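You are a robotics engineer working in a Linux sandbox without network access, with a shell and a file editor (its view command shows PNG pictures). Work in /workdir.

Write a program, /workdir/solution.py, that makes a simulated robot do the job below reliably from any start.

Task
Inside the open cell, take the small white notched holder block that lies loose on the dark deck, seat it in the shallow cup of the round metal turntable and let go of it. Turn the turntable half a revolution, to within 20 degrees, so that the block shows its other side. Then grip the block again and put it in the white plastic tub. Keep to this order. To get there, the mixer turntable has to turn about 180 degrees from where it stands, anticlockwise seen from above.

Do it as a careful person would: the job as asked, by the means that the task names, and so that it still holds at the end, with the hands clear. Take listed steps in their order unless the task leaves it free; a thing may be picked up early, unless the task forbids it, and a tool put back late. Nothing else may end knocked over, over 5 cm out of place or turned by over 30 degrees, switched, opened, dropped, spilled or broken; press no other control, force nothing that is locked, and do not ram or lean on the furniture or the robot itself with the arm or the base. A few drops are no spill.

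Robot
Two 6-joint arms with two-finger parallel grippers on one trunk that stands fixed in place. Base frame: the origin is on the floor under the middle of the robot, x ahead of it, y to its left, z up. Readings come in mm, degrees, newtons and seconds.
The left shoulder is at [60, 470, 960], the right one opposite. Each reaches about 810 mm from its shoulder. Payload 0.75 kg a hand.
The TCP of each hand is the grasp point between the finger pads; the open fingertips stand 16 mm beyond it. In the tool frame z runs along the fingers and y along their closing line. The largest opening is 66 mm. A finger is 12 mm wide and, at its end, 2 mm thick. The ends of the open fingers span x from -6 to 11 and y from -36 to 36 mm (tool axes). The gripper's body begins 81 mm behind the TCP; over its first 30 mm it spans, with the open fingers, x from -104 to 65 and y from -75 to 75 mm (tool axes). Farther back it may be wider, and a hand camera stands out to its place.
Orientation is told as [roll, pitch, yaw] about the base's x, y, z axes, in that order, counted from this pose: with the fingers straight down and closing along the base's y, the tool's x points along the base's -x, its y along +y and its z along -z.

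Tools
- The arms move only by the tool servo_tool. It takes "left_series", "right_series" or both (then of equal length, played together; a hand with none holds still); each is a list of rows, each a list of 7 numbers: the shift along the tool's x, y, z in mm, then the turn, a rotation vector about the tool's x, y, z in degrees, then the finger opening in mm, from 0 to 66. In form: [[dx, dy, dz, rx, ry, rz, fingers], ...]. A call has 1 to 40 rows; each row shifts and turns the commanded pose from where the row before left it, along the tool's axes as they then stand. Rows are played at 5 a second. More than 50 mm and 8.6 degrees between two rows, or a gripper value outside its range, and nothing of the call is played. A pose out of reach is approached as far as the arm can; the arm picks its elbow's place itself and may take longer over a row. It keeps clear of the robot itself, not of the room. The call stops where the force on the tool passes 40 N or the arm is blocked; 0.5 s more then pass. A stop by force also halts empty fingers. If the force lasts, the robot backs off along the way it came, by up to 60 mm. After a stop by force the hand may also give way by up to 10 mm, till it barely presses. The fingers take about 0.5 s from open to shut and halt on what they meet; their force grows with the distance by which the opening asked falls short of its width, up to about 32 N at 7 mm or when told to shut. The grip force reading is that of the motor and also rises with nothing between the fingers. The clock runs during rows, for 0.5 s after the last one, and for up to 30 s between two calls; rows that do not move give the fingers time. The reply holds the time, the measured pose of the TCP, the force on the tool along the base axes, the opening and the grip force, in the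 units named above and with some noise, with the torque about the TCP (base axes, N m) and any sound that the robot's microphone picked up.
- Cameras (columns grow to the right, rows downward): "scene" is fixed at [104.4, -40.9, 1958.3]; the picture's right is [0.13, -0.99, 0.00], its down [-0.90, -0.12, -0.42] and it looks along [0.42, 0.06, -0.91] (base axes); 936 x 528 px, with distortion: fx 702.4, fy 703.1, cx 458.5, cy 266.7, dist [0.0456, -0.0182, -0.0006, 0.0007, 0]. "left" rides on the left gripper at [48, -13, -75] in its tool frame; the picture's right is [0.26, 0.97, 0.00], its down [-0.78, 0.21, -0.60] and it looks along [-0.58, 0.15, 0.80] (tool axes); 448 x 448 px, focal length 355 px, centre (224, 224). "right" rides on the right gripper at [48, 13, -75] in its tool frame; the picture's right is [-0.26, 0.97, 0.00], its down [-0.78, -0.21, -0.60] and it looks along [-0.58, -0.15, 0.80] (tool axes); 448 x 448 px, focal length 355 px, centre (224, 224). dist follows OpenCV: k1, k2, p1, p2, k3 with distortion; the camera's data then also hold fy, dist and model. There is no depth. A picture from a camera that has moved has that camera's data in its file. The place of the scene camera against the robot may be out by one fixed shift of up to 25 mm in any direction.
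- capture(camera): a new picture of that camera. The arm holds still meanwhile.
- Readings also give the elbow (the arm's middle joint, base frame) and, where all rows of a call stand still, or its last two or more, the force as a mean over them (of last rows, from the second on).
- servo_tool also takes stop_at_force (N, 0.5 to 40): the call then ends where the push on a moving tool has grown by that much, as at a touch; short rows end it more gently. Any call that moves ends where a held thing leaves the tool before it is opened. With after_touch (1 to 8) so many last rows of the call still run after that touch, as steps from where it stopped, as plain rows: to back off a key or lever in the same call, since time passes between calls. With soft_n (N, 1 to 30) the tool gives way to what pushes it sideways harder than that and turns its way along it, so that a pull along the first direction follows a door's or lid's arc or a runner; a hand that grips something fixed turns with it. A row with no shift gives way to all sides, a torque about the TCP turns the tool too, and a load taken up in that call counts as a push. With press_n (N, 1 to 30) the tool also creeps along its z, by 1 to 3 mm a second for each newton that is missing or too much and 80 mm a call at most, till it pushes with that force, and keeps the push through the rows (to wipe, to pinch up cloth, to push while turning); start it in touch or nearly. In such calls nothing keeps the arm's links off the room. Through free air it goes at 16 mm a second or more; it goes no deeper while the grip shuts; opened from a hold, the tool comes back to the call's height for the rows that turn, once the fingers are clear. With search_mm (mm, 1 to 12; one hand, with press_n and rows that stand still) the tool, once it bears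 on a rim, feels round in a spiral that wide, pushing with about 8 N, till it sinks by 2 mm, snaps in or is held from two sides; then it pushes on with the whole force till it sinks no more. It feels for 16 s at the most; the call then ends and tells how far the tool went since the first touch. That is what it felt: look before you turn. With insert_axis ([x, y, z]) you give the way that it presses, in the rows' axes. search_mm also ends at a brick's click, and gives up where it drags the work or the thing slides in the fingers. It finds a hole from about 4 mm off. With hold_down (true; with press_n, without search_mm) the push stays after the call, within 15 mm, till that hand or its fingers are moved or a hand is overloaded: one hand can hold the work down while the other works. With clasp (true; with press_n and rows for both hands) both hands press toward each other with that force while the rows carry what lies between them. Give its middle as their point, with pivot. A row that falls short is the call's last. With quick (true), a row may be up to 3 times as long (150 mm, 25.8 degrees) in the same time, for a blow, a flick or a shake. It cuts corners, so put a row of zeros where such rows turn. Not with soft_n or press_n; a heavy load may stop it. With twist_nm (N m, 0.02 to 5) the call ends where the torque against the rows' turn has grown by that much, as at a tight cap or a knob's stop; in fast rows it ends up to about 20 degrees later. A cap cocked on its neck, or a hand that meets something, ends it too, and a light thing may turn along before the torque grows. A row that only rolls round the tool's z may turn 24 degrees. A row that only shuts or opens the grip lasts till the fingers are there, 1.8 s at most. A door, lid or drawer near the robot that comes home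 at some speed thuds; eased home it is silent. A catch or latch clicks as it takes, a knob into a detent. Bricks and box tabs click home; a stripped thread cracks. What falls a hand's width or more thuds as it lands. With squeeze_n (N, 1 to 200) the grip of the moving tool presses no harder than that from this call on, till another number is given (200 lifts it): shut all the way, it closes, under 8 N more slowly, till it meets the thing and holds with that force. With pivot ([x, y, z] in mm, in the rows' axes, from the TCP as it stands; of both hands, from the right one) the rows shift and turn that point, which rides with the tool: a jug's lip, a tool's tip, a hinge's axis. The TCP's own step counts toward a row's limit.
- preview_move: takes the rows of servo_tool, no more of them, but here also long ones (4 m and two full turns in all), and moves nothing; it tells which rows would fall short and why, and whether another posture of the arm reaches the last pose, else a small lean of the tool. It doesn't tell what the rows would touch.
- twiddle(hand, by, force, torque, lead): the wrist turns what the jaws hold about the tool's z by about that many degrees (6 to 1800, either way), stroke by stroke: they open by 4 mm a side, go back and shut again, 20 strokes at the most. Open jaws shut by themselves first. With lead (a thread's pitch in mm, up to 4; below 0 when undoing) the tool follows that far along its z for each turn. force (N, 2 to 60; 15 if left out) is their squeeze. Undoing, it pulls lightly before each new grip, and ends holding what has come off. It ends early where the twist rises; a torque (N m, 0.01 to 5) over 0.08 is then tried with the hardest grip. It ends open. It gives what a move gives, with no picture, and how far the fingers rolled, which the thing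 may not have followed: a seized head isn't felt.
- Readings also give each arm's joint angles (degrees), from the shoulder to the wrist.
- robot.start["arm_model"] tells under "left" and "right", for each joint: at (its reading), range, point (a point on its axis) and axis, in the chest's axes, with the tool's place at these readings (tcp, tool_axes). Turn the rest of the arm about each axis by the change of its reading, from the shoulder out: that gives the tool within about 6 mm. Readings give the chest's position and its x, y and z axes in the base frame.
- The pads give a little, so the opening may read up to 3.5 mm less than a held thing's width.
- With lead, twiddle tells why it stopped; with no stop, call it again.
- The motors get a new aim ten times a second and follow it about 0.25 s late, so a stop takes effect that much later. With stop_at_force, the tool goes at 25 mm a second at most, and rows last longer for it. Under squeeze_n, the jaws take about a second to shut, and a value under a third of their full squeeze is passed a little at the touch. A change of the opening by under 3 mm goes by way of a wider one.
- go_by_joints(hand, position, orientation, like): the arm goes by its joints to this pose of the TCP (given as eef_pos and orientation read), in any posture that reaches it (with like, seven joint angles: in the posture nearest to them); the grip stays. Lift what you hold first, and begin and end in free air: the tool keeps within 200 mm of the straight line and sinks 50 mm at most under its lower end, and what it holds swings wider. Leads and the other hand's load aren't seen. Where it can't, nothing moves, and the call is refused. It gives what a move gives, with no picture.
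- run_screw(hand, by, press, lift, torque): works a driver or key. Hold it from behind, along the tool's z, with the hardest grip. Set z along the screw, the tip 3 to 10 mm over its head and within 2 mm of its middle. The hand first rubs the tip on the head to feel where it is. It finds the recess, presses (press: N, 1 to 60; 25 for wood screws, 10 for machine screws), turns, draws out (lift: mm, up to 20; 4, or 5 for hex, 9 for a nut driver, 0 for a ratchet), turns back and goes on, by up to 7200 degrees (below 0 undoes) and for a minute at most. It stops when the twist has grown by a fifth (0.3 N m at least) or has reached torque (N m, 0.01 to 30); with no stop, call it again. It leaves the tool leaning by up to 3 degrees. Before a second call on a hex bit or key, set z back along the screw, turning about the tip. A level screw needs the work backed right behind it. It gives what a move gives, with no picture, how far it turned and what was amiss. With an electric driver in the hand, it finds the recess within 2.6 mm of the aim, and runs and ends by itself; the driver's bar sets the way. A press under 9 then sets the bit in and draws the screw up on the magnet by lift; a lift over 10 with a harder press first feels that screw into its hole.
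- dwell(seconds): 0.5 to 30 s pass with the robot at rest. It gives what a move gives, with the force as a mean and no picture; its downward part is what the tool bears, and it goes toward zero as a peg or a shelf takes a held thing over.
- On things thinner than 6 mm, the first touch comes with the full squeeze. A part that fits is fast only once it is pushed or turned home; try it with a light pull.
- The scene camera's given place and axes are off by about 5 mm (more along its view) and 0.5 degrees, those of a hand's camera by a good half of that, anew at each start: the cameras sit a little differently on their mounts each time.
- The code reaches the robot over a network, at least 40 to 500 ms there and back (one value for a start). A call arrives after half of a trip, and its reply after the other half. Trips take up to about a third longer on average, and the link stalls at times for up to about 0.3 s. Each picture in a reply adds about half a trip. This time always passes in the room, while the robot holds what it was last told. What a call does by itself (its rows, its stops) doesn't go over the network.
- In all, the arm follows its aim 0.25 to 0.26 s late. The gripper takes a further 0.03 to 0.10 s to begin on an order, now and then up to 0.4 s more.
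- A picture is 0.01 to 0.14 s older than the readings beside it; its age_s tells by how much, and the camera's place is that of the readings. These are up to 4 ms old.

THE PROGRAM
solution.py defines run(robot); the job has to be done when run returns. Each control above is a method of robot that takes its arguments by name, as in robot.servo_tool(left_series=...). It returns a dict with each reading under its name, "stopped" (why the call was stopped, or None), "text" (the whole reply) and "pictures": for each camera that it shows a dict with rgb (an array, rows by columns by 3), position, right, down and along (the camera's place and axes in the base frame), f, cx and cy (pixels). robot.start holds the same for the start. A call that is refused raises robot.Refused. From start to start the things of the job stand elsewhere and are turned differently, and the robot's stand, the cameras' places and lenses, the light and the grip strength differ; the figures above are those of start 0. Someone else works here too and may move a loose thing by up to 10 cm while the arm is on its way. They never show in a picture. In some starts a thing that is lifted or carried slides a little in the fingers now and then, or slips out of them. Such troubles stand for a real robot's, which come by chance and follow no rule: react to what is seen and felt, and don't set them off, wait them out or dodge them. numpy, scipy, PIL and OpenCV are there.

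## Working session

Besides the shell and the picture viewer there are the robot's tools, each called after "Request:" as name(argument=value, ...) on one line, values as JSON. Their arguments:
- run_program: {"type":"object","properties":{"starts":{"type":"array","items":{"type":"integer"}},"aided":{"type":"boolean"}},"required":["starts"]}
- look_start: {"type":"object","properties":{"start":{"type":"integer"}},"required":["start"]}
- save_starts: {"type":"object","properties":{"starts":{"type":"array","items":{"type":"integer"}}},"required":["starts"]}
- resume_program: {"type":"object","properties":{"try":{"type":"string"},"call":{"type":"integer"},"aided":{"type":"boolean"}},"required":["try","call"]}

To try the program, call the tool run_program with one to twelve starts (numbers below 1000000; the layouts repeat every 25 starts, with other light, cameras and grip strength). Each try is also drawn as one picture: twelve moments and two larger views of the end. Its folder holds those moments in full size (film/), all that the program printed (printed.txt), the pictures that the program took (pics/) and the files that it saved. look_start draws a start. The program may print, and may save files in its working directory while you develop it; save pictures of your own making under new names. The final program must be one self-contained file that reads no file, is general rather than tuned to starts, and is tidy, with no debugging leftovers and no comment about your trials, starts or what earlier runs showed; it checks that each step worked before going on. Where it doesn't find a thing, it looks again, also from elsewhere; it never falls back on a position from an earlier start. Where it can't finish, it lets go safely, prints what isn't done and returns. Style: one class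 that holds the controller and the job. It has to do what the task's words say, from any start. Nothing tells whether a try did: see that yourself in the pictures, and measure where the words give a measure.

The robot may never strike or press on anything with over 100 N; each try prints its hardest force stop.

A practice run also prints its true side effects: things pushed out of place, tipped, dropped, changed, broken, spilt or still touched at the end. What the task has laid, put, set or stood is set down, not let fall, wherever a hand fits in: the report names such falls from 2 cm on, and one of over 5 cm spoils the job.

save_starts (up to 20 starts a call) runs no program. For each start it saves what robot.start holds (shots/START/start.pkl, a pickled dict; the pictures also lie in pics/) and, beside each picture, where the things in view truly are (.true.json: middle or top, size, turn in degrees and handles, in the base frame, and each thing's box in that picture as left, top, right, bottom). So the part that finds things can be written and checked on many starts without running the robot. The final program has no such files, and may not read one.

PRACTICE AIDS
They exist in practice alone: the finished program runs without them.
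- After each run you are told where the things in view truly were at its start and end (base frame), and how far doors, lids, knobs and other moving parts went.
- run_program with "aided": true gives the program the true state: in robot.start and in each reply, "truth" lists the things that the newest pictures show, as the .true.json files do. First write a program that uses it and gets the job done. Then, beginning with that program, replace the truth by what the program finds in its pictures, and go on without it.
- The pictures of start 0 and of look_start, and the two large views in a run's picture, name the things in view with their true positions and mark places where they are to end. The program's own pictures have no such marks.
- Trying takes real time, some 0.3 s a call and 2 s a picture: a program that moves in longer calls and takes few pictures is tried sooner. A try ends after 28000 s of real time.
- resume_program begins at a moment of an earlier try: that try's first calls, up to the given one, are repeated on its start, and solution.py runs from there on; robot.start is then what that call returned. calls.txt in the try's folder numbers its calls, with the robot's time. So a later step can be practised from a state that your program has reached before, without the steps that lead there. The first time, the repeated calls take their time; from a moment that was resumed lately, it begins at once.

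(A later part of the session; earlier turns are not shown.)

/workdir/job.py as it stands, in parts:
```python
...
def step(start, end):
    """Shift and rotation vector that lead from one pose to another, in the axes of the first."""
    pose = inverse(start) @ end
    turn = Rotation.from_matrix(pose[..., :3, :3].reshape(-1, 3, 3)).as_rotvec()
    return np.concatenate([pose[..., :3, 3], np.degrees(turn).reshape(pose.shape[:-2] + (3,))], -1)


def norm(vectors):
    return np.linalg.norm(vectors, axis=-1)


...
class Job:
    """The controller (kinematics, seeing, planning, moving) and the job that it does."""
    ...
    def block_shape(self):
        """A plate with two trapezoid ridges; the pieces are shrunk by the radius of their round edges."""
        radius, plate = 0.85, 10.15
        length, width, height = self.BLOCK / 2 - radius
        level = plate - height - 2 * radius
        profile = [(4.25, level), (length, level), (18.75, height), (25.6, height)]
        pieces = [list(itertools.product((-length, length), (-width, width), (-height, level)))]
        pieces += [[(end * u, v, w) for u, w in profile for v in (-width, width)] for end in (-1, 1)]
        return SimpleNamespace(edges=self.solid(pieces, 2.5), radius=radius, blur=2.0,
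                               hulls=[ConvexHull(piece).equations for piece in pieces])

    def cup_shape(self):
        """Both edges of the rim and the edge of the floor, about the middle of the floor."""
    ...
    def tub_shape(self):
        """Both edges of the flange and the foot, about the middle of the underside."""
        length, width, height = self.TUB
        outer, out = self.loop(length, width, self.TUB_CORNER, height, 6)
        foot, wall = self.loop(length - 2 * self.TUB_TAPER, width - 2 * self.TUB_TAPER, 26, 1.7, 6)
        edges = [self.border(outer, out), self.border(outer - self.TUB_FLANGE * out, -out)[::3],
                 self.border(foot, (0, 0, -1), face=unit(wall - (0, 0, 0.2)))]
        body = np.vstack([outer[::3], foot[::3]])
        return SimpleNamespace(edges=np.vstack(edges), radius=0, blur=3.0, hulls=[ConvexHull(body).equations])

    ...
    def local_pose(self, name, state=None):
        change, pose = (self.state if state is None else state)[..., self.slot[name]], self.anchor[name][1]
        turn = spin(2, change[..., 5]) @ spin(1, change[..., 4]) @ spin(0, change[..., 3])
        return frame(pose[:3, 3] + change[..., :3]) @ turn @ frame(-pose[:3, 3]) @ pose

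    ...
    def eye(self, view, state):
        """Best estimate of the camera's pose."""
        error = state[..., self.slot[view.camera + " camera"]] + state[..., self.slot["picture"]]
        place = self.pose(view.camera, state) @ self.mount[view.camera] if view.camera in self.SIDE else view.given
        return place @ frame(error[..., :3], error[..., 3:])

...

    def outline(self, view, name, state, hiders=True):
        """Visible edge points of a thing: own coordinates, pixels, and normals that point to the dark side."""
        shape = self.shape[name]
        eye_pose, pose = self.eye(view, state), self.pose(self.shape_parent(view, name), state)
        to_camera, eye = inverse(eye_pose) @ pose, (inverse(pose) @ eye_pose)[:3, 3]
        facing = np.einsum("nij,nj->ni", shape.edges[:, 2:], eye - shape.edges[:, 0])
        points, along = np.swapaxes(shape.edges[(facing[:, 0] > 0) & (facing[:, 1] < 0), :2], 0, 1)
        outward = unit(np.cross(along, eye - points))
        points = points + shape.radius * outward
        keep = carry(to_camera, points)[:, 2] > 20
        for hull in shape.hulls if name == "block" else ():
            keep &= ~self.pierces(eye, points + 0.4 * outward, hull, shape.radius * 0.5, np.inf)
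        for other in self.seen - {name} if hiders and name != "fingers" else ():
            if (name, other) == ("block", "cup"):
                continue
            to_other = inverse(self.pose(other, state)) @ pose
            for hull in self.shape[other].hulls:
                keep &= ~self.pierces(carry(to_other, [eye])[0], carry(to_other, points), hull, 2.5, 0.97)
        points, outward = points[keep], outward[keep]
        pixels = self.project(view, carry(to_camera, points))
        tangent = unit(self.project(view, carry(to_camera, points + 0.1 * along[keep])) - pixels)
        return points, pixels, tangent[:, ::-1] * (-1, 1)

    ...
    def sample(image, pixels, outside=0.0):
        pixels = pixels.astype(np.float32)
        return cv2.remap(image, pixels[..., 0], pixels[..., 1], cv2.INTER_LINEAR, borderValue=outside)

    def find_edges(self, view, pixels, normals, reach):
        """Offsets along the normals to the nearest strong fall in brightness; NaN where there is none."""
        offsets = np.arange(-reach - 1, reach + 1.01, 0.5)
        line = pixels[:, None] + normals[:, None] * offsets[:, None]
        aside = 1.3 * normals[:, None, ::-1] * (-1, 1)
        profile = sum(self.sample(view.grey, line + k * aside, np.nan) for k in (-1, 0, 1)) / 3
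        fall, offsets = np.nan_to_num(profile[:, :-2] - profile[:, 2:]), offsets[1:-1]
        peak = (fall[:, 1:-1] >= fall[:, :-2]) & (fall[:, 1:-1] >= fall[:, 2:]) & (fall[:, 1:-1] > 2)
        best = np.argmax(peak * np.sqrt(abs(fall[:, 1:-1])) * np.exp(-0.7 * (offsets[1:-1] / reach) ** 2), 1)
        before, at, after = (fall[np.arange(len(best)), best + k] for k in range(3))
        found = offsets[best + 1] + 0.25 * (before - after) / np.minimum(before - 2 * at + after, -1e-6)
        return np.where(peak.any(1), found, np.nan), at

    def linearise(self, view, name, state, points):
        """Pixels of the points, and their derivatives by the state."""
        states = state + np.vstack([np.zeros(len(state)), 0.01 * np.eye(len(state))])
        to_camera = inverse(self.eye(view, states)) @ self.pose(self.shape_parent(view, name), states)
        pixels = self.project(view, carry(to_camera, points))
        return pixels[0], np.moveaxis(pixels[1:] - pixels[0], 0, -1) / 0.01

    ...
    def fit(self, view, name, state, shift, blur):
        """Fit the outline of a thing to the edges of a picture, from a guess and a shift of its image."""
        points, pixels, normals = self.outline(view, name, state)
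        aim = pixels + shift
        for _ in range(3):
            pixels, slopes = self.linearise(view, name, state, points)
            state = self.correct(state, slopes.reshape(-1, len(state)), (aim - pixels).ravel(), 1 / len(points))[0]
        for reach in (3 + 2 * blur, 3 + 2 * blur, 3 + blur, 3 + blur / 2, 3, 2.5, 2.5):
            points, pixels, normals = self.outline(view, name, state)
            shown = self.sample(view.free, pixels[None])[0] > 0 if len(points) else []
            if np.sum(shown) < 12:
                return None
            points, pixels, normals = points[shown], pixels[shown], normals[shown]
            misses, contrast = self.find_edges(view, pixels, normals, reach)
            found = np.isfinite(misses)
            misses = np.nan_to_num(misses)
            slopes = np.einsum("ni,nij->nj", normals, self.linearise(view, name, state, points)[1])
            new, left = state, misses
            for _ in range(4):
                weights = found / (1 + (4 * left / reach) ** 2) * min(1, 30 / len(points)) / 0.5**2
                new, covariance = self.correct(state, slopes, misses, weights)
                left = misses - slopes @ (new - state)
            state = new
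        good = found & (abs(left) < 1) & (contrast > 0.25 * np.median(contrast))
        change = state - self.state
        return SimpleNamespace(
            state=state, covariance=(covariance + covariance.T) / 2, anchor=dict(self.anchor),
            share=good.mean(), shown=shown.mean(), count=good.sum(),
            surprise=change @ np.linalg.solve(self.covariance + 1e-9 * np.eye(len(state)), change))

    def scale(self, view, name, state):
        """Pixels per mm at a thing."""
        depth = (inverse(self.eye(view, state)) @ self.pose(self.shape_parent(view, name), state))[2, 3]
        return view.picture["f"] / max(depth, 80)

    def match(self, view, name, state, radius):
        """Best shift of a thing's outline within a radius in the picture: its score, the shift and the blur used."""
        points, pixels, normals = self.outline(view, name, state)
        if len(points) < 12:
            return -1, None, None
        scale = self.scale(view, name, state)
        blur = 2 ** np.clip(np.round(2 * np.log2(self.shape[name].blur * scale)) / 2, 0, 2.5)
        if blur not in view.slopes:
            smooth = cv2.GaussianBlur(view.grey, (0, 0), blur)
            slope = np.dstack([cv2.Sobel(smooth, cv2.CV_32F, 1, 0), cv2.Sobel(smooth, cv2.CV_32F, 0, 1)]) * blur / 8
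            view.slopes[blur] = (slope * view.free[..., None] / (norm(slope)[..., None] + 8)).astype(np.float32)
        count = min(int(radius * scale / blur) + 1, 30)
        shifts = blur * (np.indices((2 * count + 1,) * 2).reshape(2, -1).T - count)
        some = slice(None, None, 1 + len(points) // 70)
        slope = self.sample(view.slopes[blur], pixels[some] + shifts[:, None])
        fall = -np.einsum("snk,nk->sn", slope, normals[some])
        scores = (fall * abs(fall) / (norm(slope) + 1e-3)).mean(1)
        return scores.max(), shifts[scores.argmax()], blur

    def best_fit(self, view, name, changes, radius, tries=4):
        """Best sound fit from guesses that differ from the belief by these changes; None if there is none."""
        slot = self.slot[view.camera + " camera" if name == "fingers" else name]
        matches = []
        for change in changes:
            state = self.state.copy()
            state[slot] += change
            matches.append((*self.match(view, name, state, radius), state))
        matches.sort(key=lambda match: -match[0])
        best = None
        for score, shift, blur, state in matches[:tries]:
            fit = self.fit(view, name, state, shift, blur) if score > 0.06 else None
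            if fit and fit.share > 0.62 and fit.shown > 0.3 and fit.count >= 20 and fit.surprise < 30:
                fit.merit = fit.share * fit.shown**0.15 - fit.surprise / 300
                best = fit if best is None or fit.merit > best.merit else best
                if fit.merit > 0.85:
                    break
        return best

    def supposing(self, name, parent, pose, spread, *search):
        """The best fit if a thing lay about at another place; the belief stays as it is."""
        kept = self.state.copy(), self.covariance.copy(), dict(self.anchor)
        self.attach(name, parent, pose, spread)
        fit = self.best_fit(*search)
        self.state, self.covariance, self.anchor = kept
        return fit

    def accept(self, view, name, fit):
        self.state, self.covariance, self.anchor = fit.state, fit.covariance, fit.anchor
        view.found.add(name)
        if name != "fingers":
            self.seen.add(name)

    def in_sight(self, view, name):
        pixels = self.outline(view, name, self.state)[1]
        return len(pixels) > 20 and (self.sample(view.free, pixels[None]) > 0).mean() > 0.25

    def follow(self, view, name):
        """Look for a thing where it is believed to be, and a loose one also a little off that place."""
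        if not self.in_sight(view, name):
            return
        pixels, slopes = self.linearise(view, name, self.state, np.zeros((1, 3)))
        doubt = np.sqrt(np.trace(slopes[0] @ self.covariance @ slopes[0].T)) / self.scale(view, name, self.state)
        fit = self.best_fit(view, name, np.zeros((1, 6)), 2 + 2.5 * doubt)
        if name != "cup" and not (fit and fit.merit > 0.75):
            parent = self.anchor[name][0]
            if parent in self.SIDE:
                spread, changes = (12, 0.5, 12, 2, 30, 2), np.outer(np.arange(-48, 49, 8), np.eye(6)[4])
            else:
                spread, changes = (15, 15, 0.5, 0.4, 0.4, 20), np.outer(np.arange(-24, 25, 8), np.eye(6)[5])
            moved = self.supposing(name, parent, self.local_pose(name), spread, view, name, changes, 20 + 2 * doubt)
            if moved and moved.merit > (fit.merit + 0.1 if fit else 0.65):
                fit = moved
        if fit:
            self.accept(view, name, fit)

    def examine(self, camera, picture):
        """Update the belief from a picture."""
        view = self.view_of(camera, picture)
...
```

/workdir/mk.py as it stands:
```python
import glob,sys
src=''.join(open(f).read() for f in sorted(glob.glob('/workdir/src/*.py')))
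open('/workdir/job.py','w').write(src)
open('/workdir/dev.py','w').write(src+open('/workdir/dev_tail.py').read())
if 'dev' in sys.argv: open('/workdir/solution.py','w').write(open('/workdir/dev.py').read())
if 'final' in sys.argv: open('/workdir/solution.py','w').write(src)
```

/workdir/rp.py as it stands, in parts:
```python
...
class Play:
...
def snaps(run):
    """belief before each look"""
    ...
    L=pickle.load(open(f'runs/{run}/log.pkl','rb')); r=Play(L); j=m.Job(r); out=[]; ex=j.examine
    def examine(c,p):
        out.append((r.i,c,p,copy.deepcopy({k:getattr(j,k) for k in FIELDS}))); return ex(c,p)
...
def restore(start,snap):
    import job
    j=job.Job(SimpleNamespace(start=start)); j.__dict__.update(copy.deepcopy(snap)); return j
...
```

View /workdir/v/a.png

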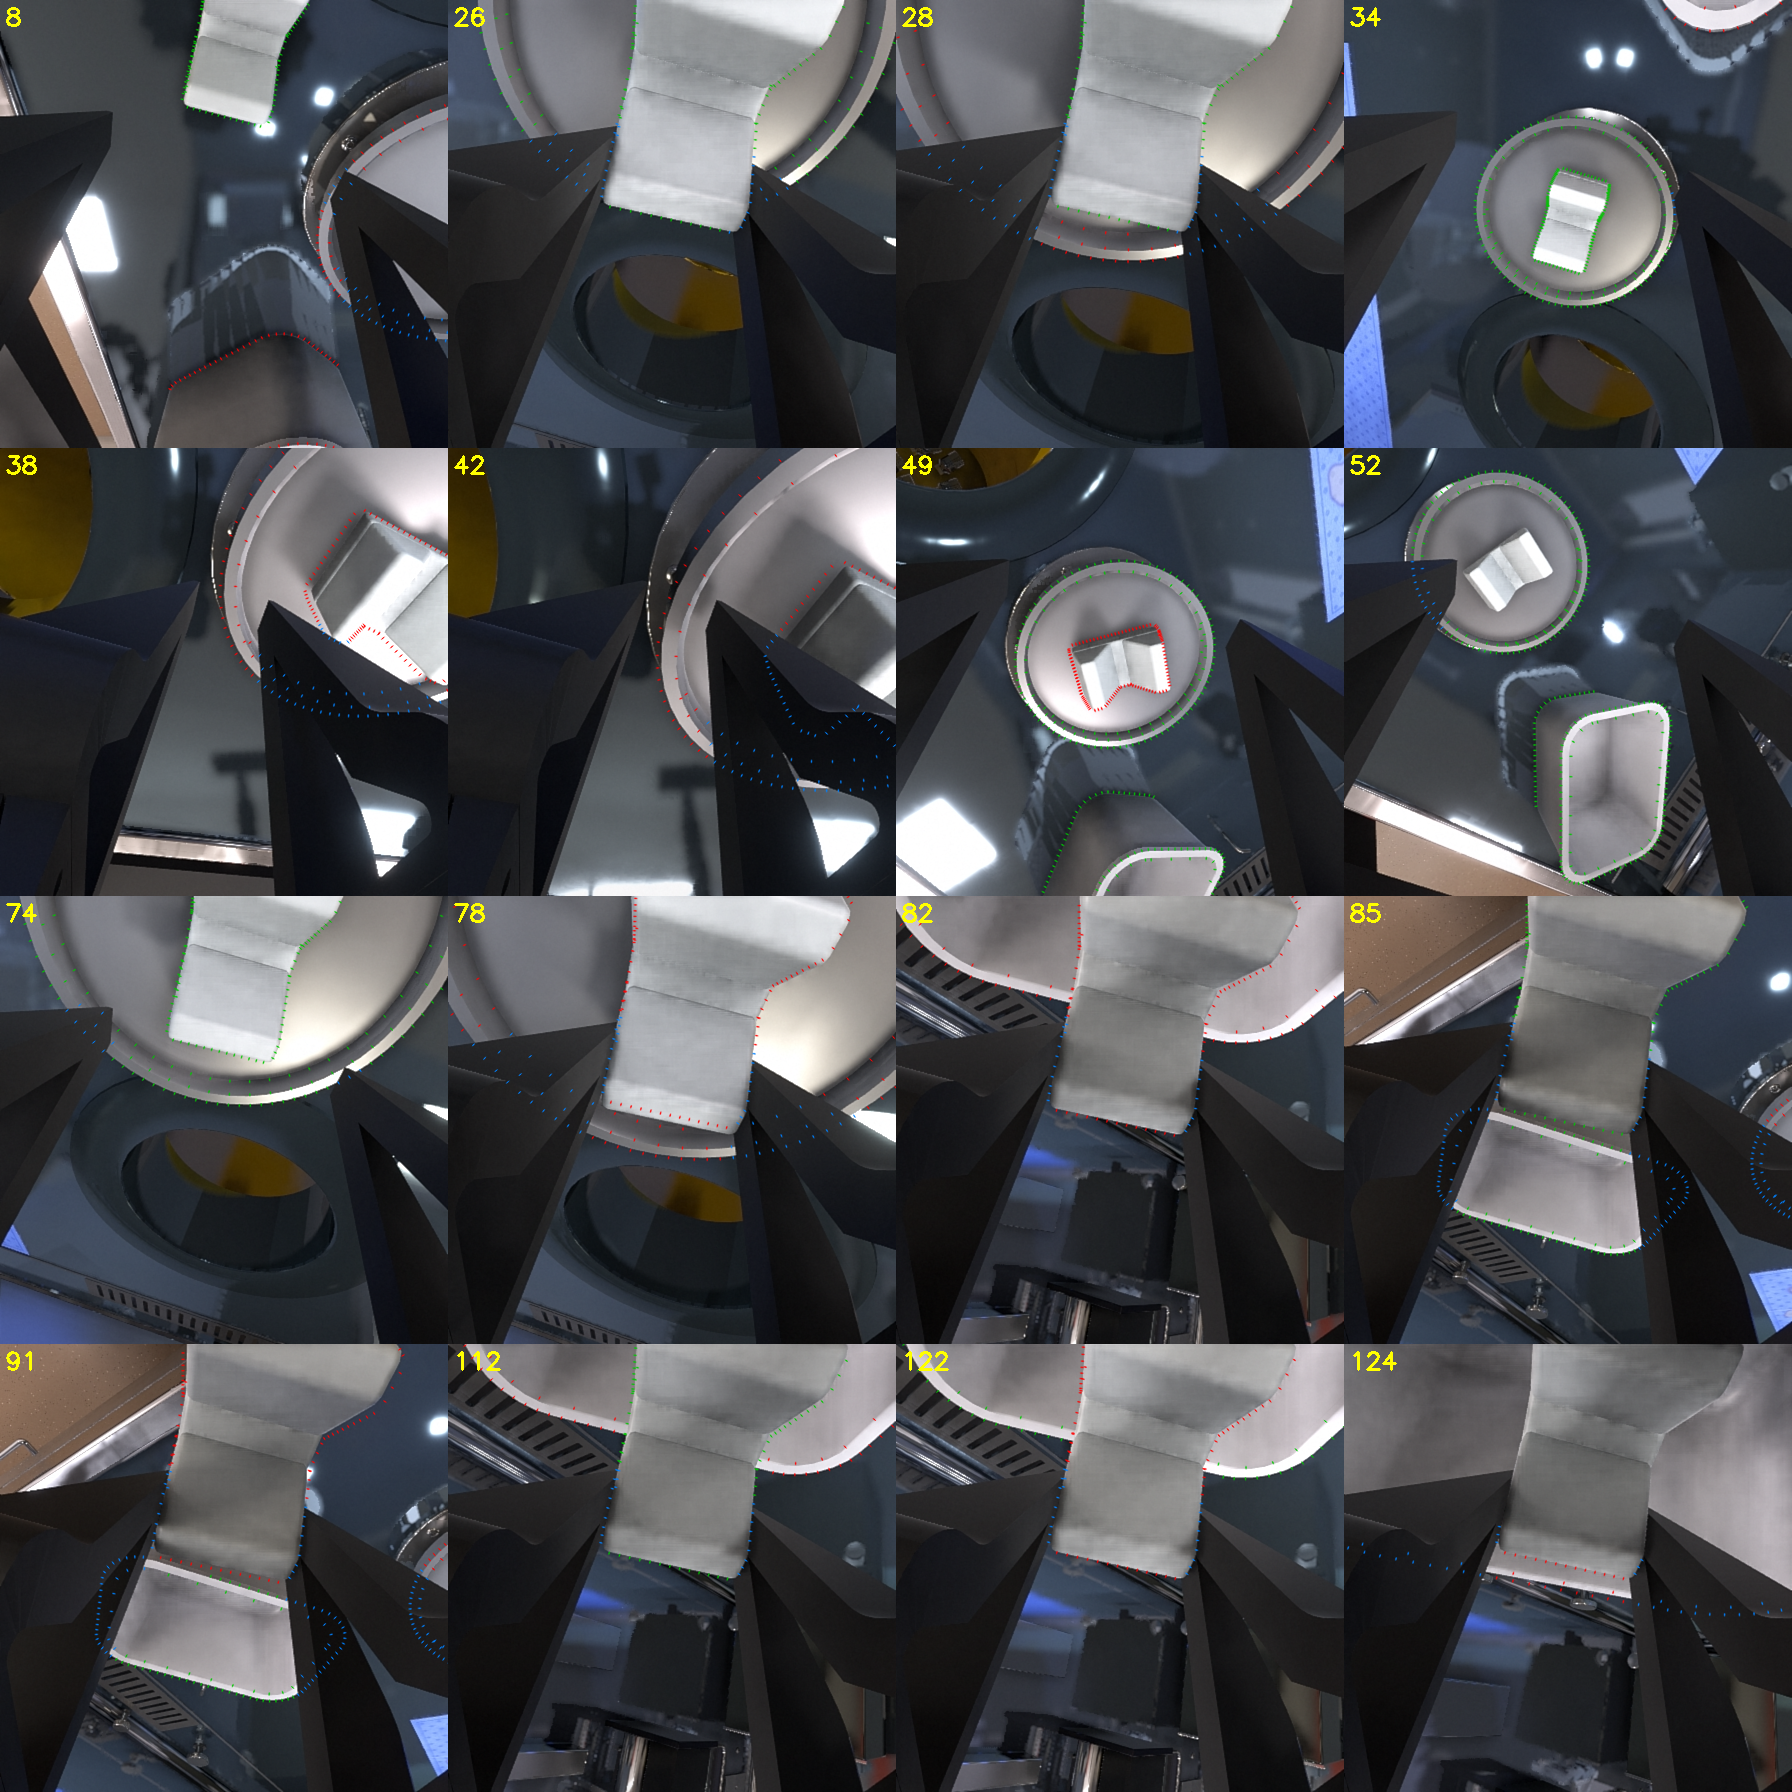

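```bash
cd /workdir && python3 - <<'EOF'
s=open('src/d_see.py').read()
def rep(a,b,n=1):
    global s
    assert s.count(a)==n,(a,s.count(a))
    s=s.replace(a,b)
rep("def outline(self, view, name, state, hiders=True):","def outline(self, view, name, state):")
rep("if hiders and name != \"fingers\" else ()","if name != \"fingers\" else ()")
rep('''    def find_edges(self, view, pixels, normals, reach):
        """Offsets along the normals to the nearest strong fall in brightness; NaN where there is none."""''','''    def contrast(self, name, fall):
        """What a fall in brightness across an outline counts. Off the dark deck the block may be the darker side."""
        return np.maximum(fall, -0.8 * fall) if name == "block" and self.anchor[name][0] != "base" else fall

    def find_edges(self, view, name, pixels, normals, reach):
        """Offsets along the normals to the nearest strong edges, NaN where there is none, and their contrast."""''')
rep("fall, offsets = np.nan_to_num(profile[:, :-2] - profile[:, 2:]), offsets[1:-1]","fall, offsets = self.contrast(name, np.nan_to_num(profile[:, :-2] - profile[:, 2:])), offsets[1:-1]")
rep("self.find_edges(view, pixels, normals, reach)","self.find_edges(view, name, pixels, normals, reach)")
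rep('''fall = -np.einsum("snk,nk->sn", slope, normals[some])''','''fall = self.contrast(name, -np.einsum("snk,nk->sn", slope, normals[some]))''')
rep("if np.sum(shown) < 12:","if np.sum(shown) < 10:")
rep("good = found & (abs(left) < 1) & (contrast > 0.25 * np.median(contrast))","good = found & (abs(left) < 1.2) & (contrast > 0.15 * np.median(contrast))")
rep('''        if len(points) < 12:
            return -1, None, None''','''        if len(points) < 10:
            return -1, None, None''')
rep('''        return scores.max(), shifts[scores.argmax()], blur''','''        return scores.max(), shifts[scores.argmax()], blur''')
rep('''            fit = self.fit(view, name, state, shift, blur) if score > 0.06 else None
            if fit and fit.share > 0.62 and fit.shown > 0.3 and fit.count >= 20 and fit.surprise < 30:
                fit.merit = fit.share * fit.shown**0.15 - fit.surprise / 300
                best''','''            fit = self.fit(view, name, state, shift, blur) if score > 0.06 else None
            if fit and fit.share > 0.62 and fit.shown > 0.3 and fit.count >= 20 and fit.surprise < 30:
                best''')
rep('''        return SimpleNamespace(
            state=state, covariance=(covariance + covariance.T) / 2, anchor=dict(self.anchor),
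            share=good.mean(), shown=shown.mean(), count=good.sum(),
            surprise=change @ np.linalg.solve(self.covariance + 1e-9 * np.eye(len(state)), change))''','''        surprise = change @ np.linalg.solve(self.covariance + 1e-9 * np.eye(len(state)), change)
        return SimpleNamespace(
            state=state, covariance=(covariance + covariance.T) / 2, anchor=dict(self.anchor),
            share=good.mean(), shown=shown.mean(), count=good.sum(), surprise=surprise,
            merit=good.mean() * shown.mean() ** 0.15 - surprise / 300)''')
a=s.index('    def in_sight('); b=s.index('    def examine(')
s=s[:a]+'''    def in_sight(self, view, name):
        pixels = self.outline(view, name, self.state)[1]
        return len(pixels) > 0 and self.sample(view.free, pixels[None]).sum() >= 14

    def follow(self, view, name):
        """Look for a thing where it is believed to be, and a loose one also a little off that place."""
        if not self.in_sight(view, name):
            return
        pixels, slopes = self.linearise(view, name, self.state, np.zeros((1, 3)))
        doubt = np.sqrt(np.trace(slopes[0] @ self.covariance @ slopes[0].T)) / self.scale(view, name, self.state)
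        fits = [self.fit(view, name, self.state, 0, 1.5), self.best_fit(view, name, np.zeros((1, 6)), 2 + 2.5 * doubt)]
        fit = max((fit for fit in fits if fit and fit.share > 0.62 and fit.surprise < 30), key=lambda fit: fit.merit, default=None)
        if name != "cup" and not (fit and fit.share > 0.8):
            parent = self.anchor[name][0]
            if parent in self.SIDE:
                spread, changes = (12, 0.5, 12, 2, 30, 2), np.outer(np.arange(-48, 49, 8), np.eye(6)[4])
            else:
                spread, changes = (15, 15, 0.5, 0.4, 0.4, 20), np.outer(np.arange(-24, 25, 8), np.eye(6)[5])
            moved = self.supposing(name, parent, self.local_pose(name), spread, view, name, changes, 20 + 2 * doubt)
            if moved and moved.merit > (fit.merit + 0.1 if fit else 0.65):
                fit = moved
        if fit:
            self.accept(view, name, fit)

'''+s[b:]
open('src/d_see.py','w').write(s)
s=open('src/c_shape.py').read()
rep("self.TUB_CORNER, height, 6)","self.TUB_CORNER, height, 4)"); rep("26, 1.7, 6)","26, 1.7, 10)")
open('src/c_shape.py','w').write(s)
EOF
python3 mk.py
cat > ev.py <<'EOF'
"""re-examine every logged look with the current code: ev.py RUN..."""
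from rp import *
import job,time
np.set_printoptions(linewidth=200,suppress=True,precision=1)
A=job.Job.accept
def acc(s,v,n,f): s.last=getattr(s,'last',{}); s.last[n]=f; A(s,v,n,f)
job.Job.accept=acc
for run in sys.argv[1:]:
    start,S=snaps(run); out=[]
    for i,c,p,snap in S[2:]:
        j=restore(start,snap); b0=j.local_pose('block') if 'block' in j.seen else None; v=j.examine(c,p); t=[]
        for n in sorted(j.seen):
            if n in v.found:
                d=job.step(b0,j.local_pose(n)) if n=='block' else np.zeros(6)
                t.append(f'{n[0]}{100*j.last[n].share:.0f}'+(f'[{job.norm(d[:3]):.0f}mm {job.norm(d[3:]):.0f}d]' if job.norm(d[:3])>1.5 or job.norm(d[3:])>1.5 else ''))
            elif j.in_sight(v,n): t.append(n[0].upper()+'!')
        out.append(f'{i}{"s" if c=="scene" else ""}:'+','.join(t))
    print(run,' '.join(out))
EOF
python3 ev.py 007_start3
```

```text
007_start3 2:b96[2mm 0d],c83,t89 4:c100,t97 6:b100,c83 8:b90,c97,t87 10:B!,T! 13:B!,c96,t68 15:b92 17:b88 19:b92 21:b91 23:b93 26:b88,c72 28:b86,c77 34:b94,c88,t100 38:B!,c79 40:b100[2mm 0d],c80 42:b100[2mm 0d],c78 49:b83,c92,t93 50s:C!,t98 52:c79,t100 54:b85,c89,t85 57:b67,c76 59:b100,c78 61:c79 68:b90[1mm 2d],c92,t87 70:b90,c93,t94 72:b96[2mm 0d],c69 74:b88,c72 76:b88,c77 78:b85[2mm 1d],c82 80:b83[2mm 1d],c77 82:b83,t98 83:b83,t98 85:b82,t100 86:b83,t100 88:b85,t98 89:b83,t98 91:b85[1mm 2d],t100 92:b86[1mm 2d],t100 94:b88[1mm 3d],t100 95:b88[1mm 3d],t100 97:b63,t100 98:B!,t100 100:b86[1mm 3d],t100 101:b84[1mm 3d],t96 103:b88[1mm 2d],t100 104:b86[1mm 3d],t100 106:b88[1mm 3d],t100 107:b88[1mm 3d],t98 109:b88[2mm 4d],t100 110:b89,t100 112:b89,t96 113:b89,t100 114:b88,t100 116:b88,t98 117:b88,t98 119:b89,t100 120:b91,t100 122:b89,t100 124:t94
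```

```bash
cd /workdir && python3 mk.py dev
```

```text
(no output)
```

Request:
run_program(starts=[0,1,8,17,23])

```text
start 0: the program ran to its end; ended at 352 s after 109 calls; force stops 0; side effects: none; picture: runs/008_start0/film.png
truly, at the start (base frame, mm): large syringe holder middle [501.0, 220.0, 916.0], turned -158.0 degrees; mixer cup top [592.0, 134.0, 936.0], turned -90.0 degrees; mixer turntable middle [593.0, 134.0, 934.0], turned to -0.0 degrees (shut 0.0, open 360.0); plastic tub middle [553.0, -162.0, 944.0], turned -11.0 degrees; folded wipe middle [512.0, -709.0, 1087.0], its own corners [[474.0, -659.0, 1085.0], [472.0, -661.0, 1086.0], [472.0, -663.0, 1086.0], [475.0, -661.0, 1087.0]], 27% lying open; loading door lock middle [379.0, -403.0, 1294.0], turned to 90.0 degrees (shut 0.0, open 90.0); loading door handle middle [347.0, -402.0, 1370.0], turned to 0.0 degrees (shut 0.0, open 90.0); loading door middle [364.0, -886.0, 1422.0], turned to 0.0 degrees (shut 0.0, open 100.0)
truly, at the end (base frame, mm): large syringe holder middle [575.0, -161.0, 920.0], turned -65.0 degrees; mixer cup top [592.0, 134.0, 936.0], turned 89.0 degrees; mixer turntable middle [593.0, 134.0, 934.0], turned to 178.9 degrees (shut 0.0, open 360.0); plastic tub middle [553.0, -162.0, 944.0], turned -11.0 degrees; loading door lock middle [379.0, -403.0, 1294.0], turned to 90.0 degrees (shut 0.0, open 90.0); loading door handle middle [347.0, -402.0, 1370.0], turned to 0.0 degrees (shut 0.0, open 90.0)
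truly, parts that move: mixer turntable turns from 0 (shut) to 360 (open) degrees: -0 at the start, -2.1 to 178.9 on the way, 178.9 at the end; loading door lock turns from 0 (shut) to 90 (open) degrees: 90 at the start, 90 to 90 on the way, 90 at the end; loading door handle turns from 0 (shut) to 90 (open) degrees: 0 at the start, 0 to 0 on the way, 0 at the end; loading door turns from 0 (shut) to 100 (open) degrees: 0 at the start, 0 to 0 on the way, 0 at the end
The turntable has turned by 87 degrees.
The turntable has turned by 179 degrees.
Done.
t=352 calls=110 cpu=66

start 1: the program ran to its end; ended at 236 s after 82 calls; force stops 0; side effects: none; picture: runs/008_start1/film.png
truly, at the start (base frame, mm): large syringe holder middle [484.0, 302.0, 916.0], turned 136.0 degrees; mixer cup top [592.0, 184.0, 936.0], turned -90.0 degrees; mixer turntable middle [593.0, 184.0, 934.0], turned to -0.0 degrees (shut 0.0, open 360.0); plastic tub middle [547.0, -6.0, 944.0], turned 62.0 degrees; folded wipe middle [512.0, -659.0, 1087.0], its own corners [[474.0, -609.0, 1085.0], [472.0, -611.0, 1086.0], [472.0, -613.0, 1086.0], [475.0, -611.0, 1087.0]], 27% lying open; bottle holder middle [545.0, -662.0, 1270.0], turned -90.0 degrees; loading door lock middle [379.0, -353.0, 1294.0], turned to 90.0 degrees (shut 0.0, open 90.0); loading door middle [364.0, -836.0, 1422.0], turned to 0.0 degrees (shut 0.0, open 100.0); loading door handle middle [347.0, -352.0, 1370.0], turned to 0.0 degrees (shut 0.0, open 90.0)
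truly, at the end (base frame, mm): large syringe holder middle [561.0, -2.0, 920.0], turned -29.0 degrees; mixer cup top [592.0, 184.0, 936.0], turned 89.0 degrees; mixer turntable middle [593.0, 184.0, 934.0], turned to 179.3 degrees (shut 0.0, open 360.0); plastic tub middle [547.0, -6.0, 944.0], turned 62.0 degrees; folded wipe middle [512.0, -659.0, 1087.0], its own corners [[474.0, -609.0, 1085.0], [472.0, -611.0, 1086.0], [472.0, -613.0, 1086.0], [475.0, -611.0, 1087.0]], 27% lying open; bottle holder middle [545.0, -662.0, 1270.0], turned -90.0 degrees; loading door lock middle [379.0, -353.0, 1294.0], turned to 90.0 degrees (shut 0.0, open 90.0); loading door middle [364.0, -836.0, 1422.0], turned to 0.0 degrees (shut 0.0, open 100.0); loading door handle middle [347.0, -352.0, 1370.0], turned to 0.0 degrees (shut 0.0, open 90.0)
truly, parts that move: mixer turntable turns from 0 (shut) to 360 (open) degrees: -0 at the start, -0 to 179.3 on the way, 179.3 at the end; loading door lock turns from 0 (shut) to 90 (open) degrees: 90 at the start, 90 to 90 on the way, 90 at the end; loading door turns from 0 (shut) to 100 (open) degrees: 0 at the start, 0 to 0 on the way, 0 at the end; loading door handle turns from 0 (shut) to 90 (open) degrees: 0 at the start, 0 to 0 on the way, 0 at the end
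The turntable has turned by 94 degrees.
The turntable has turned by 179 degrees.
Done.
t=236 calls=83 cpu=45

start 8: the program ran to its end; ended at 342 s after 108 calls; force stops 0; side effects: none; picture: runs/008_start8/film.png
truly, at the start (base frame, mm): large syringe holder middle [395.0, 253.0, 916.0], turned -134.0 degrees; mixer cup top [542.0, 134.0, 936.0], turned -90.0 degrees; mixer turntable middle [543.0, 134.0, 934.0], turned to -0.0 degrees (shut 0.0, open 360.0); plastic tub middle [413.0, -140.0, 944.0], turned 160.0 degrees; folded wipe middle [462.0, -709.0, 1087.0], its own corners [[424.0, -659.0, 1085.0], [422.0, -661.0, 1086.0], [422.0, -663.0, 1086.0], [425.0, -661.0, 1087.0]], 27% lying open; loading door lock middle [329.0, -403.0, 1294.0], turned to 90.0 degrees (shut 0.0, open 90.0); loading door handle middle [297.0, -402.0, 1370.0], turned to 0.0 degrees (shut 0.0, open 90.0); loading door middle [314.0, -886.0, 1422.0], turned to 0.0 degrees (shut 0.0, open 100.0)
truly, at the end (base frame, mm): large syringe holder middle [413.0, -141.0, 920.0], turned -106.0 degrees; mixer cup top [542.0, 134.0, 936.0], turned 88.0 degrees; mixer turntable middle [543.0, 134.0, 934.0], turned to 178.1 degrees (shut 0.0, open 360.0); plastic tub middle [413.0, -140.0, 944.0], turned 160.0 degrees; loading door lock middle [329.0, -403.0, 1294.0], turned to 90.0 degrees (shut 0.0, open 90.0); loading door handle middle [297.0, -402.0, 1370.0], turned to 0.0 degrees (shut 0.0, open 90.0)
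truly, parts that move: mixer turntable turns from 0 (shut) to 360 (open) degrees: -0 at the start, -0 to 178.1 on the way, 178.1 at the end; loading door lock turns from 0 (shut) to 90 (open) degrees: 90 at the start, 90 to 90 on the way, 90 at the end; loading door handle turns from 0 (shut) to 90 (open) degrees: 0 at the start, 0 to 0 on the way, 0 at the end; loading door turns from 0 (shut) to 100 (open) degrees: 0 at the start, 0 to 0 on the way, 0 at the end
The turntable has turned by 86 degrees.
The turntable has turned by 178 degrees.
Done.
t=342 calls=109 cpu=64

start 17: the program ran to its end; ended at 380 s after 116 calls; force stops 0; side effects: none; picture: runs/008_start17/film.png
truly, at the start (base frame, mm): large syringe holder middle [472.0, 222.0, 916.0], turned -50.0 degrees; mixer cup top [592.0, 84.0, 936.0], turned -90.0 degrees; mixer turntable middle [593.0, 84.0, 934.0], turned to -0.0 degrees (shut 0.0, open 360.0); plastic tub middle [636.0, -102.0, 944.0], turned -161.0 degrees
truly, at the end (base frame, mm): large syringe holder middle [618.0, -105.0, 933.0], turned -147.0 degrees; mixer cup top [592.0, 84.0, 936.0], turned 91.0 degrees; mixer turntable middle [593.0, 84.0, 934.0], turned to 181.2 degrees (shut 0.0, open 360.0); plastic tub middle [636.0, -102.0, 944.0], turned -161.0 degrees; left hatch lock middle [98.0, 633.0, 1150.0], turned to 0.0 degrees (shut 0.0, open 90.0); glass hatch middle [-124.0, 681.0, 1079.0], turned to -0.0 degrees (shut 0.0, open 160.0)
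truly, parts that move: mixer turntable turns from 0 (shut) to 360 (open) degrees: -0 at the start, -0 to 181.2 on the way, 181.2 at the end; left hatch lock turns from 0 (shut) to 90 (open) degrees: 0 at the start, 0 to 0 on the way, 0 at the end; glass hatch turns from 0 (shut) to 160 (open) degrees: -0 at the start, -0 to -0 on the way, -0 at the end
Trying again: the block is not where it was
The turntable has turned by 89 degrees.
The turntable has turned by 181 degrees.
Done.
t=380 calls=117 cpu=83

start 23: the program ran to its end; ended at 530 s after 169 calls; force stops 7, the hardest at 40 N; side effects: none; picture: runs/008_start23/film.png
truly, at the start (base frame, mm): large syringe holder middle [512.0, 304.0, 916.0], turned -172.0 degrees; mixer cup top [692.0, 84.0, 936.0], turned -90.0 degrees; mixer turntable middle [693.0, 84.0, 934.0], turned to -0.0 degrees (shut 0.0, open 360.0); plastic tub middle [721.0, -153.0, 944.0], turned -143.0 degrees; loading door lock middle [479.0, -453.0, 1294.0], turned to 90.0 degrees (shut 0.0, open 90.0); loading door handle middle [447.0, -452.0, 1370.0], turned to 0.0 degrees (shut 0.0, open 90.0)
truly, at the end (base frame, mm): large syringe holder middle [709.0, -173.0, 933.0], turned -160.0 degrees; mixer cup top [692.0, 84.0, 936.0], turned 90.0 degrees; mixer turntable middle [693.0, 84.0, 934.0], turned to 180.1 degrees (shut 0.0, open 360.0); plastic tub middle [721.0, -153.0, 944.0], turned -143.0 degrees; loading door lock middle [479.0, -453.0, 1294.0], turned to 90.0 degrees (shut 0.0, open 90.0); loading door handle middle [447.0, -452.0, 1370.0], turned to 0.0 degrees (shut 0.0, open 90.0)
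truly, parts that move: mixer turntable turns from 0 (shut) to 360 (open) degrees: -0 at the start, -0.8 to 180.1 on the way, 180.1 at the end; loading door lock turns from 0 (shut) to 90 (open) degrees: 90 at the start, 90 to 90 on the way, 90 at the end; loading door handle turns from 0 (shut) to 90 (open) degrees: 0 at the start, 0 to 0 on the way, 0 at the end; cell door turns from 0 (shut) to 100 (open) degrees: 100 at the start, 100 to 100 on the way, 100 at the end
Trying again: the plan no longer suits
The turntable has turned by 0 degrees.
The turntable has turned by 63 degrees.
The turntable has turned by 120 degrees.
The turntable has turned by 181 degrees.
Trying again: the arm was stopped: stopped in row 10 (left hand): the arm was blocked (upper arm on something outside); the commanded pose is now the measured one
Done.
t=530 calls=170 cpu=85
```

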